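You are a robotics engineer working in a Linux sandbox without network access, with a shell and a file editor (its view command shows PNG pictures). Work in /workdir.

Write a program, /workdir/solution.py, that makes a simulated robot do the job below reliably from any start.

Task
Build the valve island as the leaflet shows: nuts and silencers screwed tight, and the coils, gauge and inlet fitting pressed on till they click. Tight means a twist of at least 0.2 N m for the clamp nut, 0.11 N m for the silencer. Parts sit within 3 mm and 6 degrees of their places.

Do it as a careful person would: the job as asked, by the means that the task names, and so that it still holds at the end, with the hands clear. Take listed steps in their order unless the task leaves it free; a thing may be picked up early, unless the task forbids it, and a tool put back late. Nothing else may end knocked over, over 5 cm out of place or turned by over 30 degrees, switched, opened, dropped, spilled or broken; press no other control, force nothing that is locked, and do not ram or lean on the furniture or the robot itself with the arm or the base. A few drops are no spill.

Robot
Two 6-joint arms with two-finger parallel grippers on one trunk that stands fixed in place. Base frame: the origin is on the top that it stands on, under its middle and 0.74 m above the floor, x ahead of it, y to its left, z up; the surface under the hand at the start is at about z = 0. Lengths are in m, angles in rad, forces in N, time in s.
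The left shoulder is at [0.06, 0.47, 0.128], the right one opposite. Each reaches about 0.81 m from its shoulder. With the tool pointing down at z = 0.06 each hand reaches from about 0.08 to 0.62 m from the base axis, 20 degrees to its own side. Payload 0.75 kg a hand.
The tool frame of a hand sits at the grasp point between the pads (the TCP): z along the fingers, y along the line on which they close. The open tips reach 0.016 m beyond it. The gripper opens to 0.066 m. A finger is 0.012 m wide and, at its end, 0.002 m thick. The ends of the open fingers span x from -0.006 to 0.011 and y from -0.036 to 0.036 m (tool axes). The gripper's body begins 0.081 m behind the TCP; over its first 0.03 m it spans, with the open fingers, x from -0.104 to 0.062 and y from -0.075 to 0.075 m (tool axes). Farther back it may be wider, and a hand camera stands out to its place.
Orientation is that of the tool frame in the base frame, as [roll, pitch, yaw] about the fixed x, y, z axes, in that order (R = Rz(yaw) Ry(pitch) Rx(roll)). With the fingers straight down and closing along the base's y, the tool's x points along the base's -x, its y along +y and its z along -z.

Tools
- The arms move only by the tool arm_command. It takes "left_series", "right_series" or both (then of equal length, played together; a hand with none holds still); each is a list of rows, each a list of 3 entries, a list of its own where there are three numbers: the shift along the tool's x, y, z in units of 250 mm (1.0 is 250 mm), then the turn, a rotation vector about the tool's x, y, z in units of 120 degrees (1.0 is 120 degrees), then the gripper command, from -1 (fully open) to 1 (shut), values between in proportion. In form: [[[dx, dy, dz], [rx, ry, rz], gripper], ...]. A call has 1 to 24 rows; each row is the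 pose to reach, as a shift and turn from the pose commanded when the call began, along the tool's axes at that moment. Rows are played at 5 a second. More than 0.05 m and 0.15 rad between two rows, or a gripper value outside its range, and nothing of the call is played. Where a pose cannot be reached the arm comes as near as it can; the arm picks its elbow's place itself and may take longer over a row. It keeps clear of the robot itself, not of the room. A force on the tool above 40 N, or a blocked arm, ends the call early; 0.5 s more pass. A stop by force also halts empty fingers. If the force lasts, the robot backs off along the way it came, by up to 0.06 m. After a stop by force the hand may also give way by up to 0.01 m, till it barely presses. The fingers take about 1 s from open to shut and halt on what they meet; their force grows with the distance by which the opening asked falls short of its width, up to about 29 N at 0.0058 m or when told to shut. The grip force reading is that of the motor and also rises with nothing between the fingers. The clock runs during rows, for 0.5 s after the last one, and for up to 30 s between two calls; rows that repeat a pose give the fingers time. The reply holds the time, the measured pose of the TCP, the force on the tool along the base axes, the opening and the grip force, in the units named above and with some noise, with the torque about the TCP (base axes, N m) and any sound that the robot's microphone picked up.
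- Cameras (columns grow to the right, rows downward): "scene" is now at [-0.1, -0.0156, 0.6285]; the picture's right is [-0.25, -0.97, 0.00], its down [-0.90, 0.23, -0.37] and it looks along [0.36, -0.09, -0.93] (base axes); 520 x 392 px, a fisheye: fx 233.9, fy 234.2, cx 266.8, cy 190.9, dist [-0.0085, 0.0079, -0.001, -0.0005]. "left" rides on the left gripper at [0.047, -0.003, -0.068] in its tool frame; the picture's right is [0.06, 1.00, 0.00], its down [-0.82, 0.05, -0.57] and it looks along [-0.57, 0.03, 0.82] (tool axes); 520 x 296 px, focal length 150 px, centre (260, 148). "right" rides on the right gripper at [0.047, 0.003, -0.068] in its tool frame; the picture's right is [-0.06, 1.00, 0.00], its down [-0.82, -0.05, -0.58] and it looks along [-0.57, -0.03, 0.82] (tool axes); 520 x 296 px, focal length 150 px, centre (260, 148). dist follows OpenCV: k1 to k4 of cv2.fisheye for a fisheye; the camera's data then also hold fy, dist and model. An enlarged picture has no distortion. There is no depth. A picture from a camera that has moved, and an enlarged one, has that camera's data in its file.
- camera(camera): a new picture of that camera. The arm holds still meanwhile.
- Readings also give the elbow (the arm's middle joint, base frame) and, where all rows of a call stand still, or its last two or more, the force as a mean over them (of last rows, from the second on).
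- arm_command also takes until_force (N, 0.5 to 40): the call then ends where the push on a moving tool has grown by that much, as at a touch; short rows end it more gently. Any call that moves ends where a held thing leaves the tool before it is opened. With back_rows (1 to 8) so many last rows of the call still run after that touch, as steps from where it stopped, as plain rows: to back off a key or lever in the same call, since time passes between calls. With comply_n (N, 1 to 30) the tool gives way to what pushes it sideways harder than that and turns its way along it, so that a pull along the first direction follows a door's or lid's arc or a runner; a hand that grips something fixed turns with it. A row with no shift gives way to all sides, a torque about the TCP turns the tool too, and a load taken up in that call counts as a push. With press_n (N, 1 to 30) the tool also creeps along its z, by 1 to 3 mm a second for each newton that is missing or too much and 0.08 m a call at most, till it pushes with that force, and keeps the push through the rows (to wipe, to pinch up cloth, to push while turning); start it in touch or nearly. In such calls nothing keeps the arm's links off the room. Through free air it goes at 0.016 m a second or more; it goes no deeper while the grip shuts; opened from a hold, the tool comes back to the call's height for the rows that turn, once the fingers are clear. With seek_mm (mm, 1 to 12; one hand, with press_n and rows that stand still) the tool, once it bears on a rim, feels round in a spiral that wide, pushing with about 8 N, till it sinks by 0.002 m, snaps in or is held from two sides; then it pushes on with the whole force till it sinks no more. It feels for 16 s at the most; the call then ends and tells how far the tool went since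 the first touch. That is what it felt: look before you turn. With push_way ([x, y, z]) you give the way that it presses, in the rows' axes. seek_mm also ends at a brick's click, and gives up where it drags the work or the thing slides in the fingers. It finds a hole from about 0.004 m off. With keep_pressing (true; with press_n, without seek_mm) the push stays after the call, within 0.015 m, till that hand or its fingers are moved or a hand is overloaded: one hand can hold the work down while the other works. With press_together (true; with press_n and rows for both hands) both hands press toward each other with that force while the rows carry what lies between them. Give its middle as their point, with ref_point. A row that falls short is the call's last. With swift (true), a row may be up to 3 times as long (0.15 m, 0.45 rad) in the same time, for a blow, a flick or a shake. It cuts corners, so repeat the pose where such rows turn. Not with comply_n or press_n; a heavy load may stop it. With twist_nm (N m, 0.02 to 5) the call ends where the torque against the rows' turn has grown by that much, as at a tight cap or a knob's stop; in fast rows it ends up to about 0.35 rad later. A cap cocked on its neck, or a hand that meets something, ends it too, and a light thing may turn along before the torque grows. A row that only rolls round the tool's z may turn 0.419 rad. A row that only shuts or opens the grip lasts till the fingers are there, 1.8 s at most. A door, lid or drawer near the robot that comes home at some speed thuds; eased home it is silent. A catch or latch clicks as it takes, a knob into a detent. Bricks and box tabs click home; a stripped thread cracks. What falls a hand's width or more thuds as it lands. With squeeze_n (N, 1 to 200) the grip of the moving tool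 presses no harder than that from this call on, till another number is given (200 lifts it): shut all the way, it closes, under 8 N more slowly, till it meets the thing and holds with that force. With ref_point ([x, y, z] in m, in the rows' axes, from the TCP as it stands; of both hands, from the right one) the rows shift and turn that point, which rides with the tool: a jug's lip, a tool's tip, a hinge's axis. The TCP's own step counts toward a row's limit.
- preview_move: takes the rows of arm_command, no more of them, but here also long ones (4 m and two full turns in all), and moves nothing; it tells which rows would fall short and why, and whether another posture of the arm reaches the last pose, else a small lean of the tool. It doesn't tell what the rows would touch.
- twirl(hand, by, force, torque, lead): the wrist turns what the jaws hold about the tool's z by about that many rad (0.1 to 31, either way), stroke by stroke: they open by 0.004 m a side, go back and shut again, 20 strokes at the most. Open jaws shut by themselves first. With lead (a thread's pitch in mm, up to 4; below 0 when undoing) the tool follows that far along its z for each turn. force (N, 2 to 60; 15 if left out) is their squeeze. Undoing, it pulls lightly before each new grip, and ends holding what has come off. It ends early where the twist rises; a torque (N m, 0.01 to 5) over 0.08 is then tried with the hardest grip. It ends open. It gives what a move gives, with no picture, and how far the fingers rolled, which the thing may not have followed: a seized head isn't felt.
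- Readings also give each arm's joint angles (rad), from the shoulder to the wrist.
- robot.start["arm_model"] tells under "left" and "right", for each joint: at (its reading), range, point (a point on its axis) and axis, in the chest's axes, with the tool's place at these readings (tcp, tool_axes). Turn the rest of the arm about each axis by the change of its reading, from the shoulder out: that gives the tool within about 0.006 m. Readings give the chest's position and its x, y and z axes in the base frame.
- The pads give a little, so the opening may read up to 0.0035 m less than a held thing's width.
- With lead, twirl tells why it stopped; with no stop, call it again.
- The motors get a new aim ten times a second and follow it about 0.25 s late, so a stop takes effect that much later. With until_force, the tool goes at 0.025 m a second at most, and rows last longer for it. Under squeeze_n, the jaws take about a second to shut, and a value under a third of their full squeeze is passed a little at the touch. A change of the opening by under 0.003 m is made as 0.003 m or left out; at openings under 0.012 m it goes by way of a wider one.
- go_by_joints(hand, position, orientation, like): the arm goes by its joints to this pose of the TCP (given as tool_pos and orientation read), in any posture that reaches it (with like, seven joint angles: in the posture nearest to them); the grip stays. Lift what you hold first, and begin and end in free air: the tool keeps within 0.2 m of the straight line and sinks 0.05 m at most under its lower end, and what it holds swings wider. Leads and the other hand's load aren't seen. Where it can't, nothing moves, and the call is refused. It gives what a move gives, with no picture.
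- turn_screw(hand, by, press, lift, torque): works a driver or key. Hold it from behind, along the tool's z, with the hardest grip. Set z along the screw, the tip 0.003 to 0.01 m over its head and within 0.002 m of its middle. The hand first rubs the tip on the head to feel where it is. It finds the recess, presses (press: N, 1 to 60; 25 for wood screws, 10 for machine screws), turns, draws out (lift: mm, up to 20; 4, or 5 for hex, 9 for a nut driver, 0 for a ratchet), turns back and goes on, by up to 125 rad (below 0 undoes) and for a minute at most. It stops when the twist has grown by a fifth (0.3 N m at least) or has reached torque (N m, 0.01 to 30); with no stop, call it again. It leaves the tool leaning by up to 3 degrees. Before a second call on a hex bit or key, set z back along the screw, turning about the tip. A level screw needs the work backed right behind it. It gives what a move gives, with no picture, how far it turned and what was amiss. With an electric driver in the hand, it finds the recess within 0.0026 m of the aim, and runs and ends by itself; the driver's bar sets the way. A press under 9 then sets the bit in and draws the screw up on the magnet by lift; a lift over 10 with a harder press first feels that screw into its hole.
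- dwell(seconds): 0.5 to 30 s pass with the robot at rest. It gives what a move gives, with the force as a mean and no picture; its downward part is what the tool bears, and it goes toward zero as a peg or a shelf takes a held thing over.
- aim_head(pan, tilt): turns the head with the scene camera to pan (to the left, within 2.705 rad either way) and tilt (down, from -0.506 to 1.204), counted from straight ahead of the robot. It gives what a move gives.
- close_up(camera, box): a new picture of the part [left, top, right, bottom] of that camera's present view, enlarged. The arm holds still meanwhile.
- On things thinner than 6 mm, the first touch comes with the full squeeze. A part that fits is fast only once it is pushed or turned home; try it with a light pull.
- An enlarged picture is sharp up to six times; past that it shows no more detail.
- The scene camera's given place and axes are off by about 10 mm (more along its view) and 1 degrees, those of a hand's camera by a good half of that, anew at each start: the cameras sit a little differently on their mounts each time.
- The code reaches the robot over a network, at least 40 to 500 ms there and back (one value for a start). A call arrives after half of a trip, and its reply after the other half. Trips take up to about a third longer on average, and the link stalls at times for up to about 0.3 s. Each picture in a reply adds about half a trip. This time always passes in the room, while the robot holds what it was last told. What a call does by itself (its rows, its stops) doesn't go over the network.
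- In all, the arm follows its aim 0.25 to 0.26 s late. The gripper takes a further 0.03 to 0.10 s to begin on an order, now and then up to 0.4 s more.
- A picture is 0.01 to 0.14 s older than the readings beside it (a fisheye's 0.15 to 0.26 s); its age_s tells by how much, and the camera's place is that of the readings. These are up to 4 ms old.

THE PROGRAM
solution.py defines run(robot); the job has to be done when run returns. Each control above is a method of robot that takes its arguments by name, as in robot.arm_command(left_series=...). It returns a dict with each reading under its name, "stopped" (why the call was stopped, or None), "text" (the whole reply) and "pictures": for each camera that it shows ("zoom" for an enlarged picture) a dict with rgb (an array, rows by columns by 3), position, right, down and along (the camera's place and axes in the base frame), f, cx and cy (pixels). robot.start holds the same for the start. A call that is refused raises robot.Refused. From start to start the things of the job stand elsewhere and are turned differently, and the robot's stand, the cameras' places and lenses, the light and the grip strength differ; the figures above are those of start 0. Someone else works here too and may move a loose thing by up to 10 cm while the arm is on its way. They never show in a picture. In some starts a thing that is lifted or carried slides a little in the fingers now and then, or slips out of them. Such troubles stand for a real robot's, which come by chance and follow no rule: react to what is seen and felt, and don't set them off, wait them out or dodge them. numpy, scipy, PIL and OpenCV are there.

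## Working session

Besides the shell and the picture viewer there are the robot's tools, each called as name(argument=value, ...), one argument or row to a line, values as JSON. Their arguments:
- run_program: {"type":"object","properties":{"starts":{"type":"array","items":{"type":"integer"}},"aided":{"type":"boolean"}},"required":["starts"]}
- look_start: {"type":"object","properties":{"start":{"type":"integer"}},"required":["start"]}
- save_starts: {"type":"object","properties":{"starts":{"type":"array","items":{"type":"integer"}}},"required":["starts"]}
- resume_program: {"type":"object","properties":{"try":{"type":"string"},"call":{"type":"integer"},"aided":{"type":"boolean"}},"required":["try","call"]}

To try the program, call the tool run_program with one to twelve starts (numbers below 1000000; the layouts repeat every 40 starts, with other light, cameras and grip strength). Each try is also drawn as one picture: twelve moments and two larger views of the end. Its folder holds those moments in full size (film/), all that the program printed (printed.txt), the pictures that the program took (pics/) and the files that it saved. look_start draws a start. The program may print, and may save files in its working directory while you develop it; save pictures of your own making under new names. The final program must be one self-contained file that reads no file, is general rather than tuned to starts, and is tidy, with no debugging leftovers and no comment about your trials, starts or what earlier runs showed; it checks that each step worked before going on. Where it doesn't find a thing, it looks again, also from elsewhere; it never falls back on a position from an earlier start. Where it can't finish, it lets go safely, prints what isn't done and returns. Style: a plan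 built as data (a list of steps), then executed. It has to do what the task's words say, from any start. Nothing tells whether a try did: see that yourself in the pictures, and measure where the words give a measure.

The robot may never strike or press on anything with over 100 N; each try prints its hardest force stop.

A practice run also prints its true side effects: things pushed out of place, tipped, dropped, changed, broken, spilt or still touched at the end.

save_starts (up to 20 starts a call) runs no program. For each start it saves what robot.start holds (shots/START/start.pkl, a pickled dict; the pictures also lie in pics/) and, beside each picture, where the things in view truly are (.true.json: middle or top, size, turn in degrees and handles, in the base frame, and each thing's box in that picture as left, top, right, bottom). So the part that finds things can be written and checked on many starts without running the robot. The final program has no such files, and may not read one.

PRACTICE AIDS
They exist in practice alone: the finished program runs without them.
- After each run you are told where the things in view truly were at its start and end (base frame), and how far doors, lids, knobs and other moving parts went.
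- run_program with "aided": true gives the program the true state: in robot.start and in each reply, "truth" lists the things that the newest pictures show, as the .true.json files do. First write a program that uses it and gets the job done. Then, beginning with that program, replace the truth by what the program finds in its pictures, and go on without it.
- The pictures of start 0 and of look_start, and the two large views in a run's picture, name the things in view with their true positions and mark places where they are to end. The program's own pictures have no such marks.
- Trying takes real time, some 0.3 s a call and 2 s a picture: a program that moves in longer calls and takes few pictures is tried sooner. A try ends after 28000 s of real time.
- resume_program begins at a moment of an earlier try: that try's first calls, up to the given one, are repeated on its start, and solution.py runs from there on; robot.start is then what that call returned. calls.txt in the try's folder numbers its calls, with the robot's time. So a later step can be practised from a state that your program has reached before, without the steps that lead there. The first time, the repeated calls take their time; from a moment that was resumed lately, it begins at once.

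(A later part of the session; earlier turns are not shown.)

```bash
cd /workdir; cat src/70_planning.py src/60_arm.py
```

```text
# ---------------------------------------------------------------- choosing holds and ways

LOOK_HEIGHT, TRAVEL_HEIGHT = 0.06, 0.12
REGRASP_COST = 6.0
MOST_SLANT = {"lay": 38 * DEG, "press": 12 * DEG, "screw": 5 * DEG, None: np.pi}
TO_CAMERA = unit(np.array([0.047, 0, -0.08]))     # from between the fingertips, in the tool's axes
FOOT_STEPS = ((0.112, 0.06), (0.1, 0.09), (0.08, 0.12), (0.06, 0.15), (0.03, 0.3))    # radius and height round a shoulder
HAND_POINTS = np.vstack([hand_corners(0.05), cuboid((-25, 28), (-50, -25, 0, 25, 50), (-78, -104)) * MM])


class Grasps:
    """All tool poses, in the frame of a part, in which the hand can hold it."""

    def __init__(self, kind):
        rows = []
        for point, axis, width, depth, cost in kind.holds:
            zero = -EZ if abs(axis[2]) < 0.5 else EX
            for y, angle in itertools.product((axis, -axis), np.arange(24) * 15 * DEG):
                z = rot(axis * angle) @ zero
                R = np.c_[np.cross(y, z), y, z]
                T = pose(R, point - R @ (0.003 * (z[2] > -0.99), 0, depth))
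                if distance_to(PALM_SOLIDS, apply(inv(T), kind.corners)).min() > 0.005:
                    rows.append((T, width, cost))
        self.T, self.width, self.cost = (np.array(column) for column in zip(*rows))

    def turned(self, U):
        other = copy.copy(self)
        other.T = U @ self.T
        return other

    def plus(self, T, width):
        other = copy.copy(self)
        other.T, other.width, other.cost = np.concatenate([self.T, [T]]), np.r_[self.width, width], np.r_[self.cost, 0]
        return other

    @property
    def slant(self):
        return np.arccos(np.clip(-self.T[:, 2, 2], -1, 1))


GRASPS = {kind: Grasps(kind) for kind in KINDS.values()}


@dataclass(eq=False)
class Spot:
    """A pose for a part, on the bench or, where it slides into place, on the manifold."""
    T: np.ndarray
    slide: float = 0.0
    final: bool = False


@dataclass
class Hop:
    """One pick and place."""
    arm: Arm
    grasp: np.ndarray
    width: float
    spot: Spot
    cost: float


@dataclass
class Hold:
    """A part in a hand, with its pose in the tool's frame and the spot that it is bound for."""
    arm: Arm
    part: Part
    T: np.ndarray
    width: float
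    spot: Spot

    @property
    def load(self):
        return apply(self.T, self.part.kind.corners)

    @property
    def pose(self):
        return self.arm.tool @ self.T

    @property
    def kept(self):
        return self.arm.opening > self.width - 4.5 * MM


class Surroundings:
    """What a hand must keep clear of."""

    def __init__(self, bench, without=None):
        self.bench, self.without = bench, without
        self.cloud = bench.cloud(without)
        self.tree = cKDTree(self.cloud)
        self.solids = np.concatenate([moved_solids(s.solid, T) for s, T in bench.members(without)])
        self.tall = np.concatenate([bench.leaflet.solid, ROBOT.solid])

    def finger_room(self, T, opening):
        """How much room the fingers have; their tips may come close to what is under them."""
        tips = apply(T, hand_corners(opening)[np.r_[0:4, 12:16]])
        if min(tips[:, 2].min(), distance_to(self.solids, tips).min()) < 0:
            return -1.0
        near = self.cloud[self.tree.query_ball_point(apply(T, (0, 0, -0.03)), 0.085)]
        local = apply(inv(shift(z=2.5 * MM) @ T), near)
        return distance_to(finger_solids(opening), local).min() if len(near) else 1.0

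    def palm_room(self, T):
        near = self.cloud[self.tree.query_ball_point(apply(T, (0, 0, -0.13)), 0.14)]
        lowest = apply(T, hand_corners(0)[24:])[:, 2].min()
        return min(lowest, distance_to(PALM_SOLIDS, apply(inv(T), near)).min() if len(near) else 1.0)

    def arm_room(self, arm, T):
        _, _, elbow, wrist = forward(arm.shoulder, inverse(arm.shoulder, T), True)
        return distance_to(self.tall, np.linspace(wrist, elbow, 6)).min() - 0.04

    def crowding(self, arm, T, width, lenient=False):
        """The cost of coming down to a pose with the fingers a little wider than the width."""
        own = own_room(np.array([forward(arm.shoulder, arm.solve(shift(z=z) @ T)) for z in (0, LOOK_HEIGHT / 2)])).min()
        if not own > -0.008 * lenient:
            return np.inf
        fingers = self.finger_room(T, min(width + 0.006, FULL_OPENING))
        if fingers < (0.3 if lenient else 1) * MM:
            return np.inf
        body = min(self.palm_room(T), self.palm_room(shift(z=LOOK_HEIGHT) @ T), self.arm_room(arm, T))
        if body < (0 if lenient else 0.004):
            return np.inf
        return 4 * ramp(own, 0.03, -0.008) + 1.5 * ramp(body, 0.015, 0.004) + 0.5 * ramp(fingers, 0.003, 0.001)

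    def widest(self, T, width):
        """The widest useful opening for which there is room."""
        openings = [min(width + 2 * margin * MM, FULL_OPENING) for margin in (9, 7, 5, 4, 3)]
        return next((o for o in openings if self.finger_room(T, o) > 2.5 * MM), openings[-1])

    def free_poses(self, kind):
        """Poses in which a part may be put down for a new hold; the first spots suit both arms."""
        flat = cKDTree(self.cloud[self.cloud[:, 2] < 0.2, :2])
        grid = cuboid(np.arange(0.09, 0.52, 0.01), np.arange(-0.36, 0.37, 0.01), (0,))
        far = np.max([np.linalg.norm((grid - shoulder)[:, :2], axis=1) for shoulder in SHOULDERS.values()], 0)
        merit, spots = np.minimum(flat.query(grid[:, :2])[0], kind.radius + 0.04) - 0.03 * far, []
        for limit in (0.56, 0.56, 0.58, 0.58, 0.6, 0.63, 1, 1, 1):
            at = grid[(merit - (far > limit)).argmax()]
            merit[np.linalg.norm(grid - at, axis=1) < 0.05] = -1
            for down, yaw in itertools.product(kind.rests[:3], np.arange(12) * 30 * DEG):
                T = kind.resting(down, yaw, at)
                if flat.query(apply(T, kind.cloud[::5])[:, :2])[0].min() > 0.012:
                    spots.append(T)
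        return spots


def own_room(T):
    """How far a hand at these poses stays from the robot's own feet and trunk."""
    points = HAND_POINTS @ T[..., :3, :3].swapaxes(-1, -2) + T[..., None, :3, 3]
    radius = np.hypot(points[..., 0] - SHOULDERS["left"][0], np.abs(points[..., 1]) - SHOULDERS["left"][1])
    feet = np.min([np.maximum(radius - width, points[..., 2] - top) for width, top in FOOT_STEPS], 0)
    trunk = np.hypot(points[..., 0] - np.minimum(0.028 - 0.39 * points[..., 2], 0.01), points[..., 1]) - 0.037
    return np.minimum(feet, trunk).min(-1)


def reach_costs(arms, grasps, spot, finish=None):
    """For each arm and grasp, how awkward it is to hold the part at a spot, apart from the things around it."""
    T = spot.T @ grasps.T
    lean, roll = np.arccos(np.clip(-T[:, 2, 2], -1, 1)), np.abs(T[:, 2, 1])
    lowest = (T[:, 2, :3] @ hand_corners(0).T).min(1) + T[:, 2, 3] - roll * grasps.width / 2
    use = (lean < 62 * DEG) & (roll < 0.3) & (lowest > 0) & (grasps.slant <= MOST_SLANT[finish])
    T, lean, roll, costs = T[use], lean[use], roll[use], np.full((len(arms), len(use)), np.inf, np.float32)
    slope = np.arccos(np.clip(T[:, 2, :3] @ TO_CAMERA, -1, 1))
    plain = 1.2 * lean ** 2 + 0.6 * lean + 3 * roll + grasps.cost[use] / 2 + 4 * (spot.slide > 0) * ramp(slope, 0.55, 1.4)
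    for row, arm in zip(costs, arms):
        row[use] = arm.effort(np.array([T, shift(z=spot.slide + 0.04) @ T])).max(0) + plain
        if finish == "screw":
            row[use] += 0.4 * np.abs(np.nan_to_num(arm.solve(T)[:, 5]) + 2)
    return costs.ravel()


class Routes:
    """The cheapest ways on to a seat for each hold; of the spots the first are seats, the rest way stations."""

    def __init__(self, costs, seats):
        self.useful = np.flatnonzero(np.isfinite(costs).any(0))
        self.seats, table = seats, costs[:, self.useful].T.copy()
        self.levels = [(table[:, :seats].min(1), table[:, :seats].argmin(1), None)]
        stations = table[:, seats:]
        for _ in range(3 if stations.size else 0):
            onward = stations + self.levels[-1][0][:, None]
            via = stations + onward.min(0) + REGRASP_COST
            self.levels.append((via.min(1), seats + via.argmin(1), onward.argmin(0)))
        self.to_go = np.full(costs.shape[1], np.inf)
        self.to_go[self.useful] = np.min([level[0] for level in self.levels], 0)

    def chain(self, hold):
        """The (spot, hold) pairs at which the part is put down and taken up again on the way."""
        row, pairs = np.searchsorted(self.useful, hold), []
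        depth = np.argmin([level[0][row] for level in self.levels])
        for _, spots, next_rows in self.levels[depth::-1]:
            spot = spots[row]
            pairs.append((spot, self.useful[row]))
            if next_rows is not None:
                row = next_rows[spot - self.seats]
                pairs.append((spot, self.useful[row]))
        return pairs


def grasps_for(part, hold):
    """The part's grasps, with those of a round part turned to suit the way it lies or is held."""
    roll = 0.0
    if part.kind.shape.rolls and hold is not None:
        closing, fingers = inv(hold.T)[:2, 1:3].T
        roll = np.arctan2(closing[1], closing[0]) + np.pi * (closing[0] * fingers[1] < closing[1] * fingers[0])
    elif part.kind.shape.rolls and abs(part.T[2, 2]) < 0.98:
        roll = np.arctan2(part.T[2, 0], -part.T[2, 1])
    grasps = GRASPS[part.kind].turned(spin(roll))
    return (grasps if hold is None else grasps.plus(inv(hold.T) @ shift(z=-3 * MM), hold.width)), roll


def plan_hop(arms, bench, part, step, banned=(), earlier=None, hold=None):
    """The first pick and place on the best way that takes a part, which may be in a hand already, to its seat."""
    (grasps, roll), around, seat = grasps_for(part, hold), Surroundings(bench, part), bench.manifold @ step.T
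    count, here = len(grasps.T), Spot(part.T)
    spots = [Spot(seat @ S, step.slide * MM, True) for S in part.kind.symmetries]
    seats, costs = len(spots), np.array([reach_costs(arms, grasps, spot, step.finish) for spot in spots])
    picks, checked, favoured = reach_costs(arms, grasps, here), set(), np.zeros(len(arms) * count, bool)
    if earlier is not None:
        alike = np.einsum("nij,ij->n", grasps.T[:, :3, :3], earlier.grasp[:3, :3]) > 2.9
        favoured = np.concatenate([alike & (arm is earlier.arm) for arm in arms])
        picks += 2.5 * ~favoured
    if hold is not None:
        present = (arms.index(hold.arm) + 1) * count - 1
        picks[:], picks[present] = np.inf, 0
        checked.add((None, present))

    def surcharge(index, column):
        """What obstacles and earlier mishaps add to the cost of a hold at a spot; it is charged once."""
        if (index, column) in checked:
            return 0.0
        checked.add((index, column))
        arm, k = arms[column // count], column % count
        T = (here if index is None else spots[index]).T @ grasps.T[k]
        refused = sum(who is arm and gap(T, U)[0] < 0.02 and gap(T, U)[1] < 20 * DEG for who, U in banned)
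        return 8 * refused + around.crowding(arm, T, grasps.width[k], index is None and favoured[column])

    routes, direct = Routes(costs, seats), True
    while True:
        column = (picks + routes.to_go).argmin()
        total = picks[column] + routes.to_go[column]
        if direct and total > REGRASP_COST:
            stations = [Spot(T @ spin(-roll)) for T in around.free_poses(part.kind)]
            stations += [Spot(seat @ spin(k * 15 * DEG), step.slide * MM) for k in range(24 * step.in_port)]
            spots, direct = spots + stations, False
            costs = np.vstack([costs] + [reach_costs(arms, grasps, s) + 1.5 * (s.slide == 0) for s in stations])
            routes = Routes(costs, seats)
        elif not np.isfinite(total):
            raise Setback(f"no hand can bring the {part.kind.name} to its place")
        elif (None, column) not in checked:
            picks[column] += surcharge(None, column)
        else:
            chain = routes.chain(column)
            extras = [surcharge(*pair) for pair in chain]
            if sum(extras) < 0.3:
                arm, k = divmod(column, count)
                DEV.say("hop", part.kind.name, arms[arm].side, "cost", total, "legs", len(chain) // 2 + 1, "slant", grasps.slant[k] / DEG, "checked", len(checked), DEV.mmdeg(part.T), "->", DEV.mmdeg(spots[chain[0][0]].T))  #dev
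                return Hop(arms[arm], grasps.T[k], grasps.width[k], spots[chain[0][0]], total)
            for pair, extra in zip(chain, extras):
                costs[pair] += extra
            routes = Routes(costs, seats)


def safe_way(arm, bench, goal, load):
    """Joint readings that lead up, across and down to a pose; load holds points that ride with the tool."""
    points = np.vstack([hand_corners(FULL_OPENING), load])

    def raised(T):
        T = shift(z=max(0.0, TRAVEL_HEIGHT - apply(T, points)[:, 2].min())) @ T
        for _ in range(25):
            outward = unit((T[:3, 3] - arm.shoulder) * (1, 1, 0))
            if np.isnan(arm.solve(T)).any() or arm.solve(T)[2] < 0.45:
                T = pose(rot(np.cross(outward, EZ) * 3 * DEG) @ T[:3, :3], T[:3, 3] + EZ * MM)
            elif distance_to(bench.leaflet.solid, apply(T, points)).min() < 0.012:
                T = shift(*(0.01 * EZ - 0.012 * outward)) @ T
            else:
                break
        return T

    start = arm.tool
    if norm((start - goal)[:2, 3]) < 0.015 and gap(start, goal)[1] < 12 * DEG:
        return arm.straight(start, goal)
    up, down = raised(start), raised(goal)
    a, b = arm.solve(up), arm.solve(down)
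    count = int(max(np.abs(b - a).max() / 0.3, gap(up, down)[0] / 0.085)) + 1
    across = [arm.solve(raised(arm.tool_at(a + (b - a) * k / count))) for k in range(1, count + 1)]
    if np.isnan(across).any():
        raise Setback(f"there is no way there for the {arm.side} arm")
    return arm.straight(start, up) + across + (arm.straight(down, goal) if gap(down, goal)[0] > MM else [])

# ---------------------------------------------------------------- the robot

FULL_OPENING = 0.066
STICTION = np.array([3.0, 13.0, 6.5, 3.5, 4.0, 3.5]) * 1e-3      # how far a joint trails its aim, rad
LEAD_SHARE = np.array([0.85, 0.9, 0.8, 0.85, 0.3, 0.8])
ERROR_SPREAD = np.r_[[0.05] * 6, [0.015] * 3, [0.005] * 3, [0.012] * 3]  # joint offsets, sag, camera mount


class Setback(Exception):
    """A move or a check went wrong; the step can be tried again."""


class Link:
    """The robot's controls and its latest readings."""

    def __init__(self, robot):
        self.robot = robot
        self.readings, self.sounds = dict(robot.start), ""
        self.gains = {name: colour_gains(picture["rgb"]) for name, picture in robot.start["pictures"].items()}

    def call(self, control, **arguments):
        try:
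            reply = getattr(self.robot, control)(**arguments)
        except self.robot.Refused as refusal:
            raise Setback(f"{control} was refused: {refusal}") from refusal
        self.readings.update(reply)
        self.sounds += f" {reply.get('heard', '')}"
        DEV.call(control, arguments, reply)  #dev
        return reply

    @property
    def heard_click(self):
        return "snap" in self.sounds or "click" in self.sounds

    def picture(self, camera, box=None):
        if box is None:
            return self.call("camera", camera=camera)["pictures"][camera]
        return self.call("close_up", camera=camera, box=[float(v) for v in box])["pictures"]["zoom"]


@dataclass
class Sighting:
    """A known thing as a hand's camera saw it, kept to learn the arm's errors from."""
    joints: np.ndarray      # None for the hand's own fingers
    seen: np.ndarray        # the thing's pose in the camera's frame
    pivot: np.ndarray
    weight: np.ndarray


class Arm:
    """One arm with its hand and camera. Poses that go in and out are true ones, not the motors' readings."""

    def __init__(self, link, side):
        self.link, self.side, self.shoulder = link, side, SHOULDERS[side]
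        self.errors = np.zeros(len(ERROR_SPREAD))
        self.sightings = []
        self.grip = FULL_OPENING
        self.aim = self.read = self.reading()
        self.slack = np.zeros(6)
        self.drift = np.eye(4)      # how far off its camera last saw the manifold
        self.lens = link.robot.start["pictures"][side]
        self.mounts = [inv(self.read) @ camera_pose(self.lens)]
        self.stated_mount = self.mounts[0]
        self.fresh = False

    def reading(self):
        r = self.link.readings
        return pose(Rotation.from_euler("xyz", r[self.side + "_orientation"]).as_matrix(), r[self.side + "_tool_pos"])

    @property
    def opening(self):
        return self.link.readings[self.side + "_opening"]

    @property
    def force(self):
        return np.array(self.link.readings[self.side + "_ft_force"])

    @property
    def twist(self):
        """The torque with which the hand turns what it holds clockwise."""
        return -float(np.dot(self.link.readings[self.side + "_wrist_torque"], self.read[:3, 2]))

    @property
    def joints(self):
        return self.joints_of(self.read)

    def joints_of(self, T):
        wrist = T[:3, 3] - HAND * T[:3, 2] - self.shoulder
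        excess = max(0.0, norm(wrist) - (UPPER + FORE - 1e-5))
        return inverse(self.shoulder, shift(*(-excess * unit(wrist))) @ T)

    def deviation(self, q, errors=None):
        """By how much the joints truly stand off their readings."""
        e = self.errors if errors is None else errors
        pitch = q[..., 1] + q[..., 2] - np.pi / 2
        result = e[:6] + 0 * q
        result[..., 1] += e[6] * (np.sin(q[..., 1] + ELBOW_SET) - 0.6)
        result[..., 3] += e[7] * np.sin(q[..., 3]) * np.sin(q[..., 4])
        result[..., 4] += e[8] * np.cos(pitch + q[..., 4])
        return result

    def tool_at(self, q, errors=None):
        return forward(self.shoulder, q + self.deviation(q, errors))

    @property
    def tool(self):
        return self.tool_at(self.joints)

    def mount(self, errors=None):
        return self.stated_mount @ twist((self.errors if errors is None else errors)[9:])

    def solve(self, T):
        """The joint readings at which the tool truly has this pose, or these poses."""
        q = inverse(self.shoulder, T)
        return q - self.deviation(q - self.errors[:6])

    def effort(self, T):
        """How awkward it is to hold these poses; infinite where the arm cannot."""
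        q = self.solve(T)
        room = np.minimum(q - JOINT_LOW, JOINT_HIGH - q)
        bend = q[..., 2] + min(self.errors[2], 0)
        fine = (room > 0.07).all(-1) & (bend > 0.5) & (q[..., 4] > 0.35) & (np.abs(q[..., 0]) < 2.3) & (np.abs(q[..., 3]) < 1.5)
        return np.where(fine, 2 * ramp(bend, 1.0, 0.4) + ramp(room.min(-1), 0.3, 0) + 0.1 * np.abs(q[..., 5]), np.inf)

    # -- moving

    def rows(self, aims):
        grip = float(np.clip(1 - 2 * self.grip / FULL_OPENING, -1, 1))
        steps = [untwist(inv(self.aim) @ T) for T in aims]
        return {self.side + "_series": [[(s[:3] / 0.25).tolist(), (s[3:] / (120 * DEG)).tolist(), grip] for s in steps]}

    def play(self, aims, **options):
        """Sends poses as the motors count them; returns the last reply."""
        for first in range(0, len(aims), 24):
            batch = aims[first:first + 24]
            reply = self.link.call("arm_command", **self.rows(batch), **options)
            self.aim, self.read, self.fresh = batch[-1], self.reading(), True
            if reply["stopped"] or "press_n" in options or "out of reach" in reply["text"]:
                self.resume()
                break
        return reply

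    def resume(self):
        """Takes up the pose in which a stop or one of the robot's own routines has left the arm."""
        self.aim = self.read = self.reading()
        self.slack = np.zeros(6)

    def between(self, stops, pace):
        """Rows that lead through joint angles at a share of the top speed, and slow down at the end."""
        aims, start = [], self.joints_of(self.aim)
        for end in stops:
            probes = [forward(self.shoulder, start + (end - start) * t) for t in np.linspace(0, 1, 5)]
            longest = np.max([gap(a, b) for a, b in zip(probes, probes[1:])], 0) * 4
            count = int(max(longest[0] / 0.046, longest[1] / 0.138, np.abs(end - start).max() / 0.16) / pace) + 1
            shares = np.arange(1, count + 1) / count
            if end is stops[-1] and longest[0] / count > 5 * MM:
                shares = np.r_[shares[:-1], 1 - 0.4 / count, 1 - 0.12 / count, 1]
            aims += [forward(self.shoulder, start + (end - start) * t) for t in shares]
            start = end
        return aims

    def run(self, stops, pace=1.0, hold=0, free=True, **options):
        """Goes through joint readings, with the aim led by as much as the joints will trail."""
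        led, before, lead = [], self.joints, self.slack
        for q in stops:
            change, before = q - before, q
            lead = np.where(np.abs(change) > 4e-4, np.sign(change) * STICTION * LEAD_SHARE, lead)
            led.append(q + lead)
        aims = self.between(led, pace)
        reply = self.play(aims + aims[-1:] * hold, **options)
        if reply["stopped"] and free:
            raise Setback(f"the {self.side} arm was stopped: {reply['stopped']}")
        if free:
            far = (np.abs(change) > 3 * STICTION) & (np.arange(6) != 4) & (self.aim is aims[-1])
            lag = np.clip(self.joints_of(self.aim) - self.joints, -STICTION, STICTION)
            self.slack = np.where(far, np.sign(change) * STICTION, lag)
            self.aim = forward(self.shoulder, self.joints + self.slack)
        return reply

    def straight(self, start, end):
        """Joint readings along a straight line of the tool; the first step is short, to take up the slack."""
        distance, angle = gap(start, end)
        count = int(max(distance / 0.035, angle / 0.3)) + 1
        shares = np.arange(1, count + 1) / count
        turn = rotvec(start[:3, :3].T @ end[:3, :3])
        stops = [self.solve(pose(start[:3, :3] @ rot(turn * t), start[:3, 3] + (end - start)[:3, 3] * t))
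                 for t in (np.r_[1.5 * MM / distance, shares] if distance > 4 * MM else shares)]
        if np.isnan(stops).any():
            raise Setback(f"the {self.side} arm cannot reach there")
        return stops

    def line(self, T, pace=0.5, **options):
        return self.run(self.straight(self.tool, T), pace, **options)

    def settle(self, T, point=(0, 0, 0), across=0.4 * MM, along=1.0 * MM, yaw=0.5 * DEG, tries=5):
        """Brings a point that rides with the tool to where it is at pose T; the light joints do the fine work."""
        for attempt in range(tries + 1):
            q, tool = self.joints, self.tool
            lever = tool[:3, :3] @ point
            error = np.r_[apply(T, point) - apply(tool, point), rotvec(T[:3, :3] @ tool[:3, :3].T)]
            coarse = abs(error[2]) > along or norm(error[3:5]) > 1.0 * DEG
            if attempt == tries or not coarse and norm(error[:2]) < across and abs(error[5]) < yaw:
                return error
            J = forward(self.shoulder, q + self.deviation(q), True)[1]
            J[:3] += np.cross(J[3:].T, lever).T
            weights = 1 / np.array([0.1 * MM, 0.1 * MM, 0.3 * MM if coarse else 1.0, 0.5 * DEG, 0.5 * DEG, 0.1 * DEG])
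            used = np.array([True, coarse, coarse, True, True, True])
            step = np.zeros(6)
            step[used] = np.linalg.lstsq(J[:, used] * weights[:, None], error * weights, rcond=None)[0]
            self.run([q + step], pace=0.1, hold=3)

    def set_grip(self, opening, rows=1):
        self.grip = min(opening, FULL_OPENING)
        return self.play([self.aim] * rows)

    # -- seeing

    def look(self, around=None):
        """A picture with the camera's true pose; enlarged to the given points, if any."""
        box = None
        if around is not None:
            wide = View.of(self.lens, np.ones(3), self.tool @ self.mount())
            uv = np.clip(wide.project(around), 0, wide.size)
            size = np.clip((np.ptp(uv, axis=0) / wide.size).max() * 1.1, 0.17, 1) * wide.size
            corner = np.clip((uv.min(0) + uv.max(0) - size) / 2, 0, wide.size - size)
            box = (*corner, *(corner + size))
        picture = self.link.picture(self.side, box)
        if self.fresh and len(self.mounts) < 30:
            self.mounts.append(inv(self.read) @ camera_pose(picture))
            self.stated_mount = self.mounts[0] @ twist(np.median([untwist(inv(self.mounts[0]) @ M) for M in self.mounts], 0))
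        self.read, self.fresh = camera_pose(picture) @ inv(self.stated_mount), False
        return View.of(picture, self.link.gains[self.side], self.tool @ self.mount())

    def pieces(self):
        """The hand and the links as convex pieces."""
        _, _, elbow, wrist = forward(self.shoulder, self.joints, True)
        return ([apply(self.tool, corners) for corners in hand_pieces(self.opening)]
                + [np.vstack([ball(end, 0.04), ball(elbow, 0.04)]) for end in (self.shoulder, wrist)])

    def fingers(self):
        return moved_solids(finger_solids(self.opening), self.tool)

    def note(self, view, fit, pivot, of_fingers=False):
        """Keeps a good fit of the manifold or of the fingers for the next calibration."""
        floor = np.array([0.25 * MM] * 3 + [0.1 * DEG] * 3) * (1 if of_fingers else 1.6)
        spread = np.linalg.inv(fit.information + np.diag(1 / LOOSE ** 2)) + np.diag(floor ** 2)
        weight = np.linalg.cholesky(np.linalg.inv(spread)).T
        self.sightings.append(Sighting(None if of_fingers else self.joints, inv(view.T) @ fit.T, pivot, weight))

    def misfits(self, errors, manifold):
        result, mount = [errors / ERROR_SPREAD], self.mount(errors)
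        for s in self.sightings:
            known = np.eye(4) if s.joints is None else manifold
            T = (np.eye(4) if s.joints is None else self.tool_at(s.joints, errors)) @ mount @ s.seen
            turn = cv2.Rodrigues(T[:3, :3] @ known[:3, :3].T)[0].ravel()
            result.append(s.weight @ np.r_[apply(T, s.pivot) - apply(known, s.pivot), turn])
        return np.concatenate(result)

    def study_fingers(self, view):
        """Learns from the fingertips in a picture how the camera truly sits on the hand."""
        view, shape, tips = view.at(self.mount()), finger_edges(self.opening), EZ * 0.012
        shape.skin = table_of(np.array(mirrored([[0.004, self.opening / 2 + 0.004, 0]]))[:, 0], unit(EX - EZ), 1, BLACK)
        fit = locate([view], shape, tips, [shift(*(view.eye - tips) * k) for k in (-0.1, -0.05, 0, 0.05, 0.1)],
                     0.014, 1.2 * MM, [0.01] * 3 + [0.8 * DEG] * 3, finest=0.8, level=unit(view.eye - tips))
        DEV.show("fingers", view, shape, fit)  #dev
        if fit.edges > 0.55:
            self.note(view, fit, tips, of_fingers=True)


def calibrate(arms, manifold):
    """Fits the arms' errors and the manifold's place to all sightings; returns the manifold's pose."""
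    n = len(ERROR_SPREAD)

    def placed(x):
        return pose(rot(EZ * x[-1]) @ manifold[:3, :3], manifold[:3, 3] + x[-4:-1])

    def misfits(x):
        level = (manifold[2, 3] + x[-2] - MANIFOLD_TOP * MM) / (0.5 * MM)
        return np.concatenate([arm.misfits(x[k * n:k * n + n], placed(x)) for k, arm in enumerate(arms)]
                              + [[level], x[-4:] / (0.015, 0.015, 1, 0.02)])

    start = np.concatenate([arm.errors for arm in arms] + [np.zeros(4)])
    x = least_squares(misfits, start, x_scale=0.01, loss="soft_l1", f_scale=2, max_nfev=15).x
    for k, arm in enumerate(arms):
        arm.errors = x[k * n:k * n + n]
    DEV.say("calibrated", *[np.r_[a.errors[:9] / DEG, a.errors[9:12] / MM, a.errors[12:] / DEG] for a in arms], DEV.mmdeg(placed(x)), "rms", misfits(x).std())  #dev
    return placed(x)
```

```bash
cd /workdir; cat src/30_parts.py src/50_bench.py; cat w/res.py
```

```text
# ---------------------------------------------------------------- the things of the job
# The manifold's frame: x to the right as seen from its label, y to the rear, origin on its top face.

STATIONS = (-60, -20, 20, 60)
STUDS = ((-92, -14), (92, -14))
REAR_PORTS = ((-138, 18), (138, 18))
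FRONT_PORTS = ((-138, -19), (138, -19))
HOLDER_HOLES = ((-75, 4.9), (-25, 4.9), (25, 4.15), (75, 4.15))
MANIFOLD_TOP, RACK_TOP, HOLDER_TOP = 32, 14, 18


def manifold_shape():
    s = Shape(4).box((311.4, 69.3), -26, 0, STEEL).box((348, 70), -MANIFOLD_TOP, -26, BLACK)
    s.edge[s.edge[:, 2] < -MM, 12] = 0      # its lower edges lie in shadow
    for rear, front, stud in zip(REAR_PORTS, FRONT_PORTS, STUDS):
        s.disc(5.5, 0, STEEL, rear).disc(4.7, 0, STEEL, front).round(2.8, 0, 61, STEEL, stud)
    for x in STATIONS:
        for y in (-10, 0, 10):
            s.disc(2.5, 0, BLACK, (x, y))
        for y in (-21, 21):
            s.round(2.9, 0, 16.5, STEEL, (x, y), rims=(True, False)).round(2.9, 16.5, 18, STEEL, (x, y), 2.2, (False, True))
    return s


def holder_shape():
    s = Shape(4).box((196, 36.4), -HOLDER_TOP, 0, BLACK)
    for x, radius in HOLDER_HOLES:
        s.disc(radius, 0, BLACK, (x, 0))
    return with_tabs(s, 29, -HOLDER_TOP)


def rack_shape():
    return with_tabs(Shape(4).box((178, 42), -RACK_TOP, 0, BLACK), 32, -RACK_TOP)


def with_tabs(shape, y, z):
    for side in (-1, 1):
        shape.box((22, 22), z, z + 3, STEEL, (0, side * y)).round(5, z + 3, z + 7, STEEL, (0, side * y))
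    return shape


def valve_shape(paint):
    return (Shape(2.5).box((23.5, 57), 0, 31.9, paint).round(4.4, 32, 53.4, BRASS, (0, 15), rims=(True, False))
            .round(4.4, 53.4, 55, BRASS, (0, 15), tip=3, rims=(False, True)))


def plate_shape(size, height, paint, holes, step):
    s = Shape(step).box(size, 0, height, paint)
    for at, radius in holes:
        s.disc(radius, height, BLACK, at).disc(radius, 0, BLACK, at, -EZ)
    return s


def seal_shape():
    holes = [((0, y), 2.7) for y in (-10, 0, 10)] + [((0, y), 3.4) for y in (-21, 21)]
    return plate_shape((24, 56), 6, GREEN, holes, 2.2)


def bar_shape():
    s = plate_shape((207.4, 17.7), 10, STEEL, [((x, 0), 3.75) for x, _ in STUDS], 2.2)
    s.edge[np.abs(s.edge[:, 3]) < 0.999, 12] *= 3       # only its ends and holes tell where it is along its length
    return s


def coil_shape():
    return (Shape().box((22.3, 22.3), 0, 25.2, BLACK).round(7.6, 25.2, 26, STEEL, rims=(False, True))
            .disc(4.8, 26, BLACK).disc(4.8, 0, BLACK, up=-EZ))


def nut_shape():
    return (Shape().round(8, 0, 5, BRASS, rims=(True, False)).polygon(12, 13, 5, 15, BRASS)
            .disc(3.25, 15, BLACK).disc(3.25, 0, BLACK, up=-EZ))


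def gauge_shape():
    return (Shape(rolls=True).round(3.9, 0, 12, STEEL, rims=(True, False)).round(6, 12, 20.5, BRASS, rims=(True, False))
            .round(16, 20.5, 35.2, BLACK).round(14.4, 35.2, 36, STEEL, rims=(False, True)).disc(1.55, 36.7, BLACK))


def fitting_shape():
    return (Shape(1.5, rolls=True).round(3, 0, 1.3, STEEL, tip=3.9, rims=(True, False))
            .round(3.9, 1.3, 11, STEEL, rims=(False, False)).polygon(6, 8.5, 11, 19.5, STEEL)
            .round(7, 19.5, 29.6, STEEL, rims=(False, False)).round(7, 29.6, 33.1, BLUE).disc(3.9, 33.1, BLACK))


def silencer_shape():
    return (Shape(1.8, rolls=True).round(3.95, 0, 2.8, BRASS, rims=(True, False))
            .round(4.6, 2.8, 8, BRASS, rims=(False, False)).polygon(6, 11, 8, 16, BRASS)
            .round(8.9, 16, 44, SINTER, rims=(False, False)).round(8.9, 44, 47.1, SINTER, tip=6.9, rims=(False, True))
            .disc(9.02, 16, SINTER))


def pinches(points, axes, width, depths, cost=0.0):
    """Ways to hold a part: a point of it between the pads, the closing axis, the width, the point's z in the tool."""
    return [(np.array(point) * MM, axis, width * MM, depth * MM, cost + 0.1 * i + 0.25 * k)
            for i, point in enumerate(points) for axis in axes for k, depth in enumerate(depths)]


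@dataclass(eq=False)
class Kind:
    """A sort of part. Its frame has z up as it is installed, and the origin under its middle."""
    name: str
    shape: Shape
    paint: int          # the colour by which it is first noticed
    rests: list         # directions of its own that may point down when it lies still; the usual one first
    holds: list
    turns: int = 1      # it looks the same after this share of a turn about z
    flips: bool = False  # it is the same upside down
    dial: bool = False  # its needle, which points along x, tells how it is turned
    eyelets: tuple = ()  # the holes of a long part

    def __post_init__(self):
        self.cloud = self.shape.cloud
        self.corners = self.cloud[ConvexHull(self.cloud).vertices]
        self.centre = EZ * self.cloud[:, 2].max() / 2
        self.radius = np.linalg.norm(self.corners - self.centre, axis=1).max()
        self.area = self.shape.skin[self.shape.skin[:, 7] == self.paint, 6].sum() / 6
        flips = [np.eye(4)] + [pose(rot(EX * np.pi), 2 * self.centre)] * self.flips
        self.symmetries = [spin(2 * np.pi * k / self.turns) @ F for F in flips for k in range(1 if self.dial else self.turns)]

    def resting(self, down, yaw, spot):
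        """Its pose when it rests with that direction down and its middle over the spot."""
        down = unit(np.asarray(down, float))
        R = rot(EZ * yaw) @ (rot(EX * np.pi) if down[2] > 0.999 else swing(down, -EZ))
        height = ((self.corners - self.centre) @ down).max()
        return pose(R, np.asarray(spot) + EZ * height - R @ self.centre)

    def lowest(self, T):
        """The height of what it rests on; the corners of a hexagon on a round body do not count."""
        return apply(T, self.corners)[:, 2].min() + 1.2 * MM * (self.turns == 6 and abs(T[2, 2]) < 0.5)

    def nearest(self, T, to):
        """Of the poses that look like T, the one turned least from another."""
        return max((T @ S for S in self.symmetries), key=lambda U: np.trace(U[:3, :3].T @ to[:3, :3]))


ALL_ROUND, ABOUT_X = circle(12)[:6], circle(24)[[0, 1, -1]]
VALVE_RESTS = [-EZ, EX, -EX, EY, -EY, (0, -0.49, 0.87)]
VALVE_HOLDS = (pinches([(0, y, 22) for y in (0, 7, -7, 14)], [EX], 24, (4, 11))
               + pinches([(0, 0, 22)], [EY], 58, (4, 11), 1.5) + pinches([(0, -12, 16)], [EZ], 32, (7, 11), 1.0))
KINDS = {k.name: k for k in (
    Kind("blue valve", valve_shape(BLUE), BLUE, VALVE_RESTS, VALVE_HOLDS),
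    Kind("red valve", valve_shape(RED), RED, VALVE_RESTS, VALVE_HOLDS),
    Kind("silver valve", valve_shape(STEEL), STEEL, VALVE_RESTS, VALVE_HOLDS),
    Kind("seal plate", seal_shape(), GREEN, [-EZ, EX],
         pinches([(0, y, 3) for y in (0, 8, -8, 15, -15)], [EX], 24, (13.2, 14.5)) + pinches([(0, 0, 3)], [EY], 56, (13.2,), 1.5)
         + pinches([(0, 0, 3)], [EZ], 6, (7,), 1.0), 2, True),
    Kind("clamp bar", bar_shape(), STEEL, [-EZ, EY],
         pinches([(x, 0, 5) for x in (0, 12, -12, 38, -38)], [EY], 18, (12.6, 14)) + pinches([(0, 0, 5)], [EZ], 10, (9,), 1.0),
         2, True, eyelets=tuple((x * MM, 0, 5 * MM) for x, _ in STUDS)),
    Kind("clamp nut", nut_shape(), BRASS, [-EZ, EZ, circle(12, np.pi / 12)[0]],
         pinches([(0, 0, 10)], circle(12, np.pi / 12)[:6], 25.1, (8.5, 12)), 12),
    Kind("coil", coil_shape(), BLACK, [-EZ, EZ, EX], pinches([(0, 0, 17), (0, 0, 9)], [EX, EY], 22.5, (7.5, 11)), 4),
    Kind("silencer", silencer_shape(), SINTER, [EY, EZ],
         pinches([(0, 0, 33), (0, 0, 24)], ALL_ROUND, 18, (4, 8, 11)) + pinches([(0, 0, 12)], ABOUT_X, 20, (9, 11), 2)
         + pinches([(0, 0, 33), (0, 0, 24)], ABOUT_X[1:], 18, (11,), 1) + pinches([(0, 0, 1.5)], [EX], 9, (9,), 4), 6),
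    Kind("gauge", gauge_shape(), BLACK, [-EZ, EZ, EY, (0, 0.85, -0.52)], pinches([(0, 0, 28)], ALL_ROUND, 32, (6, 10)), 24, dial=True),
    Kind("inlet fitting", fitting_shape(), BLUE, [EY, -EZ, EZ],
         pinches([(0, 0, 26)], ALL_ROUND, 14, (7, 10, 12)) + pinches([(0, 0, 26)], ABOUT_X[1:], 14, (12,), 1)
         + pinches([(0, 0, 4)], [EX], 7.8, (10.5,), 4), 6),
)}
MANIFOLD, HOLDER, RACK = manifold_shape(), holder_shape(), rack_shape()


@dataclass(eq=False)
class Part:
    """One real part and where it is believed to be."""
    kind: Kind
    T: np.ndarray
    score: float = 1.0

    @property
    def middle(self):
        return apply(self.T, self.kind.centre)


@dataclass(frozen=True)
class Step:
    """A part to install: its seat on the manifold (mm), the way it slides to it, and how it is made fast."""
    part: str
    seat: tuple
    slide: float
    finish: str = "lay"     # "lay", "press" or "screw"
    yaw: float = 0.0
    torque: float = 0.0     # the least twist that counts as tight
    thread: float = 0.0     # the share of the slide that it has to be screwed
    in_port: bool = False   # it can stand in its port while the hand takes a new hold

    @property
    def kind(self):
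        return KINDS[self.part]

    @property
    def T(self):
        return shift(*np.multiply(self.seat, MM)) @ spin(self.yaw * DEG)


PLAN = (
    [Step("silencer", (*port, -8), 8, "screw", torque=0.11, thread=7, in_port=True) for port in REAR_PORTS]
    + [Step("seal plate", (x, 0, 0), 18) for x in STATIONS]
    + [Step(f"{colour} valve", (x, 0, 6), 12) for colour, x in zip(("blue", "red", "blue", "silver"), STATIONS)]
    + [Step("clamp bar", (0, -14, 38), 23)]
    + [Step("clamp nut", (*stud, 48), 13, "screw", torque=0.2, thread=10) for stud in STUDS]
    + [Step("coil", (x, 15, 38), 23, "press") for x in STATIONS]
    + [Step("gauge", (*FRONT_PORTS[0], -12), 12, "press", yaw=225, in_port=True),
       Step("inlet fitting", (*FRONT_PORTS[1], -11), 11, "press", yaw=90, in_port=True)]
)

# ---------------------------------------------------------------- the bench as it is believed to be

SHOULDERS = {"left": np.array([0.06, 0.47, 0.128]), "right": np.array([0.06, -0.47, 0.128])}
FROM_ABOVE = np.array([[0.0, -1, 0], [-1, 0, 0], [0, 0, -1]])
PLAN_CORNER, PLAN_SIZE = np.array([0.76, 0.78]), (1560, 880)
LEAST_SCORE = 0.5


def robot_shape():
    feet = Shape(8).round(53, 0, 12, BLACK).round(42, 12, 60, BLACK)
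    for shoulder in SHOULDERS.values():
        feet.round(106, 0, 20, BLACK, shoulder[:2] / MM).round(66, 20, 165, BLACK, shoulder[:2] / MM)
        feet.box((110, 110), 0, 70, BLACK, shoulder[:2] / MM - (130, 0))
    return Shape.union([(feet, np.eye(4)), (Shape(8).round(26, 50, 520, BLACK), spin(-14 * DEG, EY))])


ROBOT = robot_shape()
STRAY = Shape(4).round(10, 0, 20, BLACK)


def plan_view(views):
    """Pictures from one place, joined as seen from straight above with a millimetre per pixel on the bench."""
    eye = views[0].eye
    centre = (PLAN_CORNER - eye[:2])[::-1] / MM
    rgb = np.full((*PLAN_SIZE[::-1], 3), np.nan, np.float32)
    for view in views:
        inner = View(view.rgb[2:-2, 2:-2], view.f, view.centre - 2, view.T)
        tile = inner.turned(FROM_ABOVE, eye[2] / MM, centre, PLAN_SIZE).rgb
        rgb = np.where(np.isnan(rgb), tile, rgb)
    return View(rgb, eye[2] / MM, centre, pose(FROM_ABOVE, eye))


def silhouette(view, pieces, T=np.eye(4), grow=0):
    """The pixels that convex pieces cover."""
    mask = np.zeros(view.rgb.shape[:2], np.uint8)
    for corners in pieces:
        uv = view.project(apply(T, corners))
        uv = uv[(np.abs(uv) < 9e3).all(1)]
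        if len(uv) > 2:
            hull = cv2.convexHull(np.rint(uv).astype(np.int32))
            cv2.fillConvexPoly(mask, hull, 1)
            if grow:
                cv2.polylines(mask, [hull], True, 1, 2 * grow)
    return mask > 0


def bench_top(plan):
    """The pixels within the outline of the bench's teal top, and those of them that show something else."""
    red, blue, light = chroma(plan.rgb)
    teal, top = (red < -0.19) & (np.abs(blue) < 0.16), np.zeros(light.shape, np.uint8)
    patches = blobs(opened(teal & (light > 45), 9), 1500)
    if patches:
        cv2.fillConvexPoly(top, cv2.convexHull(np.vstack(patches).astype(np.int32)), 1)
        teal &= light > 0.45 * np.median(light[teal])
    top = (cv2.erode(top, np.ones((7, 7))) > 0) & np.isfinite(light)
    return top, top & ~teal


def blobs(mask, least):
    """The connected patches of a mask as arrays of pixels, largest first."""
    count, labels, stats, _ = cv2.connectedComponentsWithStats(mask.astype(np.uint8))
    patches = []
    for i in sorted(range(1, count), key=lambda i: -stats[i, 4]):
        x, y, w, h, area = stats[i]
        if area >= least:
            patches.append(np.argwhere(labels[y:y + h, x:x + w] == i)[:, ::-1] + (x, y))
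    return patches


def opened(mask, width):
    return cv2.morphologyEx(mask.astype(np.uint8), cv2.MORPH_OPEN, np.ones((width, width), np.uint8)) > 0


def levelled(T, height):
    return pose(rot(EZ * np.arctan2(T[1, 0], T[0, 0])), (T[0, 3], T[1, 3], height))


class Bench:
    """Fixtures and parts; the holder, the rack and installed parts are kept in the manifold's frame."""

    def __init__(self):
        self.manifold = self.holder = self.rack = None
        self.leaflet = Shape()
        self.loose, self.installed = [], []
        self.refuted = []       # (kind, place) where a close look showed no such part
        self.strays = []        # places of things that were noticed but not recognised

    def fixtures(self):
        return [(MANIFOLD, self.manifold), (HOLDER, self.manifold @ self.holder), (RACK, self.manifold @ self.rack)]

    def members(self, without=None):
        """Everything but the robot's arms, as (shape, pose) pairs."""
        return (self.fixtures() + [(ROBOT, np.eye(4)), (self.leaflet, np.eye(4))]
                + [(STRAY, shift(*place)) for place in self.strays]
                + [(p.kind.shape, p.T) for p in self.loose if p is not without]
                + [(p.kind.shape, self.manifold @ p.T) for p in self.installed if p is not without])

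    def solids(self, near, reach, without=None, skip=None):
        """The pieces that may hide something near a point."""
        solids = np.concatenate([moved_solids(s.solid, T) for s, T in self.members(without) if s is not skip])
        return solids[(solids[..., :3] @ near - solids[..., 3]).max(1) < reach]

    def cloud(self, without=None):
        return np.vstack([apply(T, shape.cloud) for shape, T in self.members(without)])

    def missing(self):
        """How many parts of each kind are not accounted for."""
        return {kind: sum(step.kind is kind for step in PLAN) - sum(p.kind is kind for p in self.installed + self.loose)
                for kind in KINDS.values()}

    def island(self):
        """The manifold with what is installed on it, as one shape."""
        return Shape.union([(MANIFOLD, np.eye(4))] + [(p.kind.shape, p.T) for p in self.installed])

    def floors(self, view, pixel):
        """The heights of the supports that a thing seen at the pixel may rest on."""
        heights = []
        for shape, T in self.fixtures():
            point = view.hit(pixel, T[2, 3] + 8 * MM) - EZ * 12 * MM
            if distance_to(shape.solid[:1], apply(inv(T), [point]))[0] < 6 * MM:
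                heights.append(T[2, 3])
        return heights + [0.0]

    def find_fixtures(self, plan):
        """Finds the manifold with the seal rack and the holder beside it; returns its pose as the camera has it."""
        steel, fits = opened(plan.paints[STEEL] > 0.5, 9), []
        for patch in blobs(steel, 9000):
            middle, size, angle = cv2.minAreaRect(patch.astype(np.float32))
            if 250 < max(size) < 450 and 50 < min(size) < 170:
                yaw = -np.pi / 2 - angle * DEG + np.pi / 2 * (size[0] < size[1])
                spot = plan.hit(middle, MANIFOLD_TOP * MM)
                for half in (0, np.pi):
                    poses = [pose(rot(EZ * (yaw + half + k * DEG)), spot) for k in range(-9, 10)]
                    fit = locate([plan], MANIFOLD, np.zeros(3), poses, 0.05, 2 * MM, 3 * ON_SUPPORT, finest=1.2)
                    seals = silhouette(plan, [cuboid((-0.45, -0.18), (-0.08, 0.08), (0,))], fit.T)
                    fits.append((fit.score + 0.1 * ramp((plan.paints[GREEN][seals] > 0.5).sum(), 500, 2000), fit.T))
        if not fits or max(score for score, _ in fits) < LEAST_SCORE:
            return None
        T = max(fits, key=lambda item: item[0])[1]
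        for name, shape, side, top in (("holder", HOLDER, 1, HOLDER_TOP), ("rack", RACK, -1, RACK_TOP)):
            guess = T @ shift(side * 0.315, -0.02, (top - MANIFOLD_TOP) * MM)
            fit = locate([plan], shape, np.zeros(3), [guess], 0.06, 2 * MM, 4 * ON_SUPPORT, finest=1.2)
            agrees = norm((fit.T - guess)[:2, 3]) < 0.02
            setattr(self, name, inv(T) @ (guess if agrees or fit.score < LEAST_SCORE else fit.T))
        self.manifold = np.eye(4)
        whole = Shape.union(self.fixtures())
        seen = refine([plan], whole, T, (10, 7, 5, 3, 2, 1.2), [0.02] * 3 + [1.5 * DEG] * 2 + [1], pivot=np.zeros(3)).T
        self.manifold = levelled(seen, MANIFOLD_TOP * MM)
        return seen

    def find_leaflet(self, plan):
        """The leaflet leans back from its foot; it counts as a wall that is somewhat steeper."""
        pale = cv2.morphologyEx((plan.paints[STEEL] * (plan.rgb[..., 1] > 110) > 0.5).astype(np.uint8), cv2.MORPH_CLOSE, np.ones((5, 5)))
        pale = opened(pale, 7) & bench_top(plan)[0] & ~silhouette(plan, MANIFOLD.pieces, self.manifold, 10)
        for patch in blobs(pale, 10000)[:1]:
            hull = cv2.approxPolyDP(cv2.convexHull(patch.astype(np.int32)), 8, True)[:, 0]
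            corners = np.array([plan.hit(pixel, 0) for pixel in hull])
            sides = [(a, b) for a, b in zip(corners, np.roll(corners, -1, 0)) if norm(b - a) > 0.2]
            if sides:
                a, b = min(sides, key=lambda side: norm(side[0] + side[1]))
                back = unit(np.cross(b - a, EZ))
                back *= np.sign(back @ a)
                up = np.cos(15 * DEG) * EZ + np.sin(15 * DEG) * back
                wall = Shape(10).box((max(norm(b - a) / MM, 430), 10), 0, 320, STEEL, (0, 4))
                self.leaflet = Shape.union([(wall, pose(np.c_[np.cross(back, EZ), np.cross(up, np.cross(back, EZ)), up], (a + b) / 2))])

    def find_parts(self, plan, view, covered=()):
        """Adds the missing parts that a picture shows; returns where it shows other things that lie about.

        plan is the picture as seen from above; covered holds convex pieces that block the view.
        """
        top, other = bench_top(plan)
        furniture = ROBOT.pieces + self.leaflet.pieces + list(covered)
        free, clear = (top & ~silhouette(plan, furniture, grow=grow) for grow in (3, 16))
        for part in self.loose + [Part(p.kind, self.manifold @ p.T) for p in self.installed]:
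            free &= ~silhouette(plan, part.kind.shape.pieces, part.T, 3)
        plain = ~silhouette(plan, Shape.union(self.fixtures()).pieces, grow=2)
        deck = silhouette(plan, [cuboid((-0.153, 0.153), (-0.032, 0.032), (0,))], self.manifold)
        things = (other & plain) | (plan.paints[:BLACK] > 0.5).any(0) | opened(deck & (plan.paints[BLACK] > 0.7), 13)
        tried = []
        for stage in range(4):
            wanted, candidates = self.missing(), []
            leftovers = [patch.mean(0) for patch in lumps(things & free & clear)]
            for kind in (k for k in KINDS.values() if wanted[k] > 0):
                for pixel in seeds((plan.paints[kind.paint] > 0.5) & things & free, kind) if stage < 2 else leftovers:
                    if not any(k is kind and again == (stage == 3) and norm(pixel - p) < 5 for k, p, again in tried):
                        tried.append((kind, pixel, stage == 3))
                        candidates += self.guesses(view, kind, view.project(plan.hit(pixel, 0)), tumbled=stage == 3)
            while candidates:
                merits = [merit_of(plan, part, things & free, plain & free) if wanted[part.kind] > 0 else 0 for part in candidates]
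                part = candidates[np.argmax(merits)]
                if max(merits) < LEAST_SCORE - 0.06 * (stage > 1):
                    break
                self.loose.append(part)
                wanted[part.kind] -= 1
                free &= ~silhouette(plan, part.kind.shape.pieces, part.T, 3)
                candidates = [p for p, merit in zip(candidates, merits) if merit > 0.3 and p is not part]
        return [plan.hit(patch.mean(0), 0.01) * (1, 1, 0) for patch in lumps(things & free & clear)]

    def guesses(self, view, kind, pixel, tumbled):
        """The best fits of a part at a pixel, one for each support that it may lie on."""
        parts = []
        for floor in self.floors(view, pixel):
            blockers = self.solids(view.hit(pixel, floor), 0.07 + kind.radius)
            search = locate_tumbled if tumbled else locate_resting
            fit = search([view], kind, pixel, floor, max(0.45 * kind.radius, 0.018), blockers, 1.2)
            sight = apply(fit.T, kind.centre) - view.eye
            T = shift(*(sight * (floor - kind.lowest(fit.T)) / sight[2])) @ fit.T
            buried = (distance_to(blockers, apply(T, kind.cloud[::7]) + EZ * 3 * MM) < -2 * MM).mean() > 0.15
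            if not buried and not any(k is kind and norm(apply(T, kind.centre) - place) < 0.012 for k, place in self.refuted):
                parts.append(Part(kind, T, fit.score))
        return parts


def merit_of(plan, part, things, plain):
    """A fit's score, corrected by how well the part's outline matches what lies on the bench."""
    uv = plan.project(apply(part.T, part.kind.corners))
    (left, top), (right, bottom) = np.clip([uv.min(0) - 8, uv.max(0) + 8], 0, plan.size).astype(int)
    window = np.s_[top:bottom, left:right]
    if part.score < 0.3 or min(right - left, bottom - top) < 12:
        return 0.0
    crop = View(plan.rgb[window], plan.f, plan.centre - (left, top), plan.T)
    inside, near = (silhouette(crop, part.kind.shape.pieces, part.T, grow) for grow in (0, 5))
    common = (inside & things[window]).sum()
    if common < 0.3 * inside.sum() + 1:
        return 0.0
    skin = visible(part.kind.shape, part.T, plan)[1]
    x, y = np.clip(np.rint(plan.project(apply(part.T, skin[:, :3]))), 0, plan.size - 1).astype(int).T
    agreement = np.average(things[y, x] | ~plain[y, x], weights=skin[:, 3]) * common / (near & things[window]).sum()
    return part.score + 0.4 * (agreement - 0.75) + 0.04 * np.log(part.kind.radius / 0.025)


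def lumps(mask):
    """The patches of a mask that are about the size of a part."""
    return [patch for patch in blobs(opened(mask, 6), 110) if len(patch) < 5000][:12]


def seeds(mask, kind):
    """Pixels around which a part of this kind may lie, from the patches of its colour."""
    mask = opened(cv2.morphologyEx(mask.astype(np.uint8), cv2.MORPH_CLOSE, np.ones((3, 3))), 2 if kind.area < 200 else 4)
    pixels = []
    for patch in blobs(mask, 0.25 * kind.area):
        length = max(cv2.minAreaRect(patch.astype(np.float32))[1]) * MM
        if len(patch) > 12 * kind.area or length < 0.4 * kind.radius * (kind.area > 200):
            continue
        groups = [patch]
        if length > 3 * kind.radius:
            along = (patch - patch.mean(0)) @ np.linalg.svd(patch - patch.mean(0), full_matrices=False)[2][0]
            groups = np.array_split(patch[np.argsort(along)], 2)
        pixels += [group.mean(0) for group in groups]
    return pixels[:14]


def work(worker):
    global MOST_TRIES
    MOST_TRIES=8; fails=0
    for k in range(getattr(DEV,'step',0),len(PLAN)):
        step=PLAN[k]
        if step.part in SKIP: continue
        DEV.say("STEP",k,step.part)
        if not worker.install(step):
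            print("not done:", step.part); DEV.say("FAILED",k,step.part); break
        DEV.step=k+1; DEV.save(worker)
        if k>=LAST: break
    worker.stand_down(); DEV.say("END")
def run(robot):
  try:
    if STATE: w=DEV.load(robot,STATE)
    else: w=Worker(robot); w.prepare(); DEV.save(w)
    work(w)
  except Exception: DEV.say("CRASH",traceback.format_exc()); print(traceback.format_exc())
```

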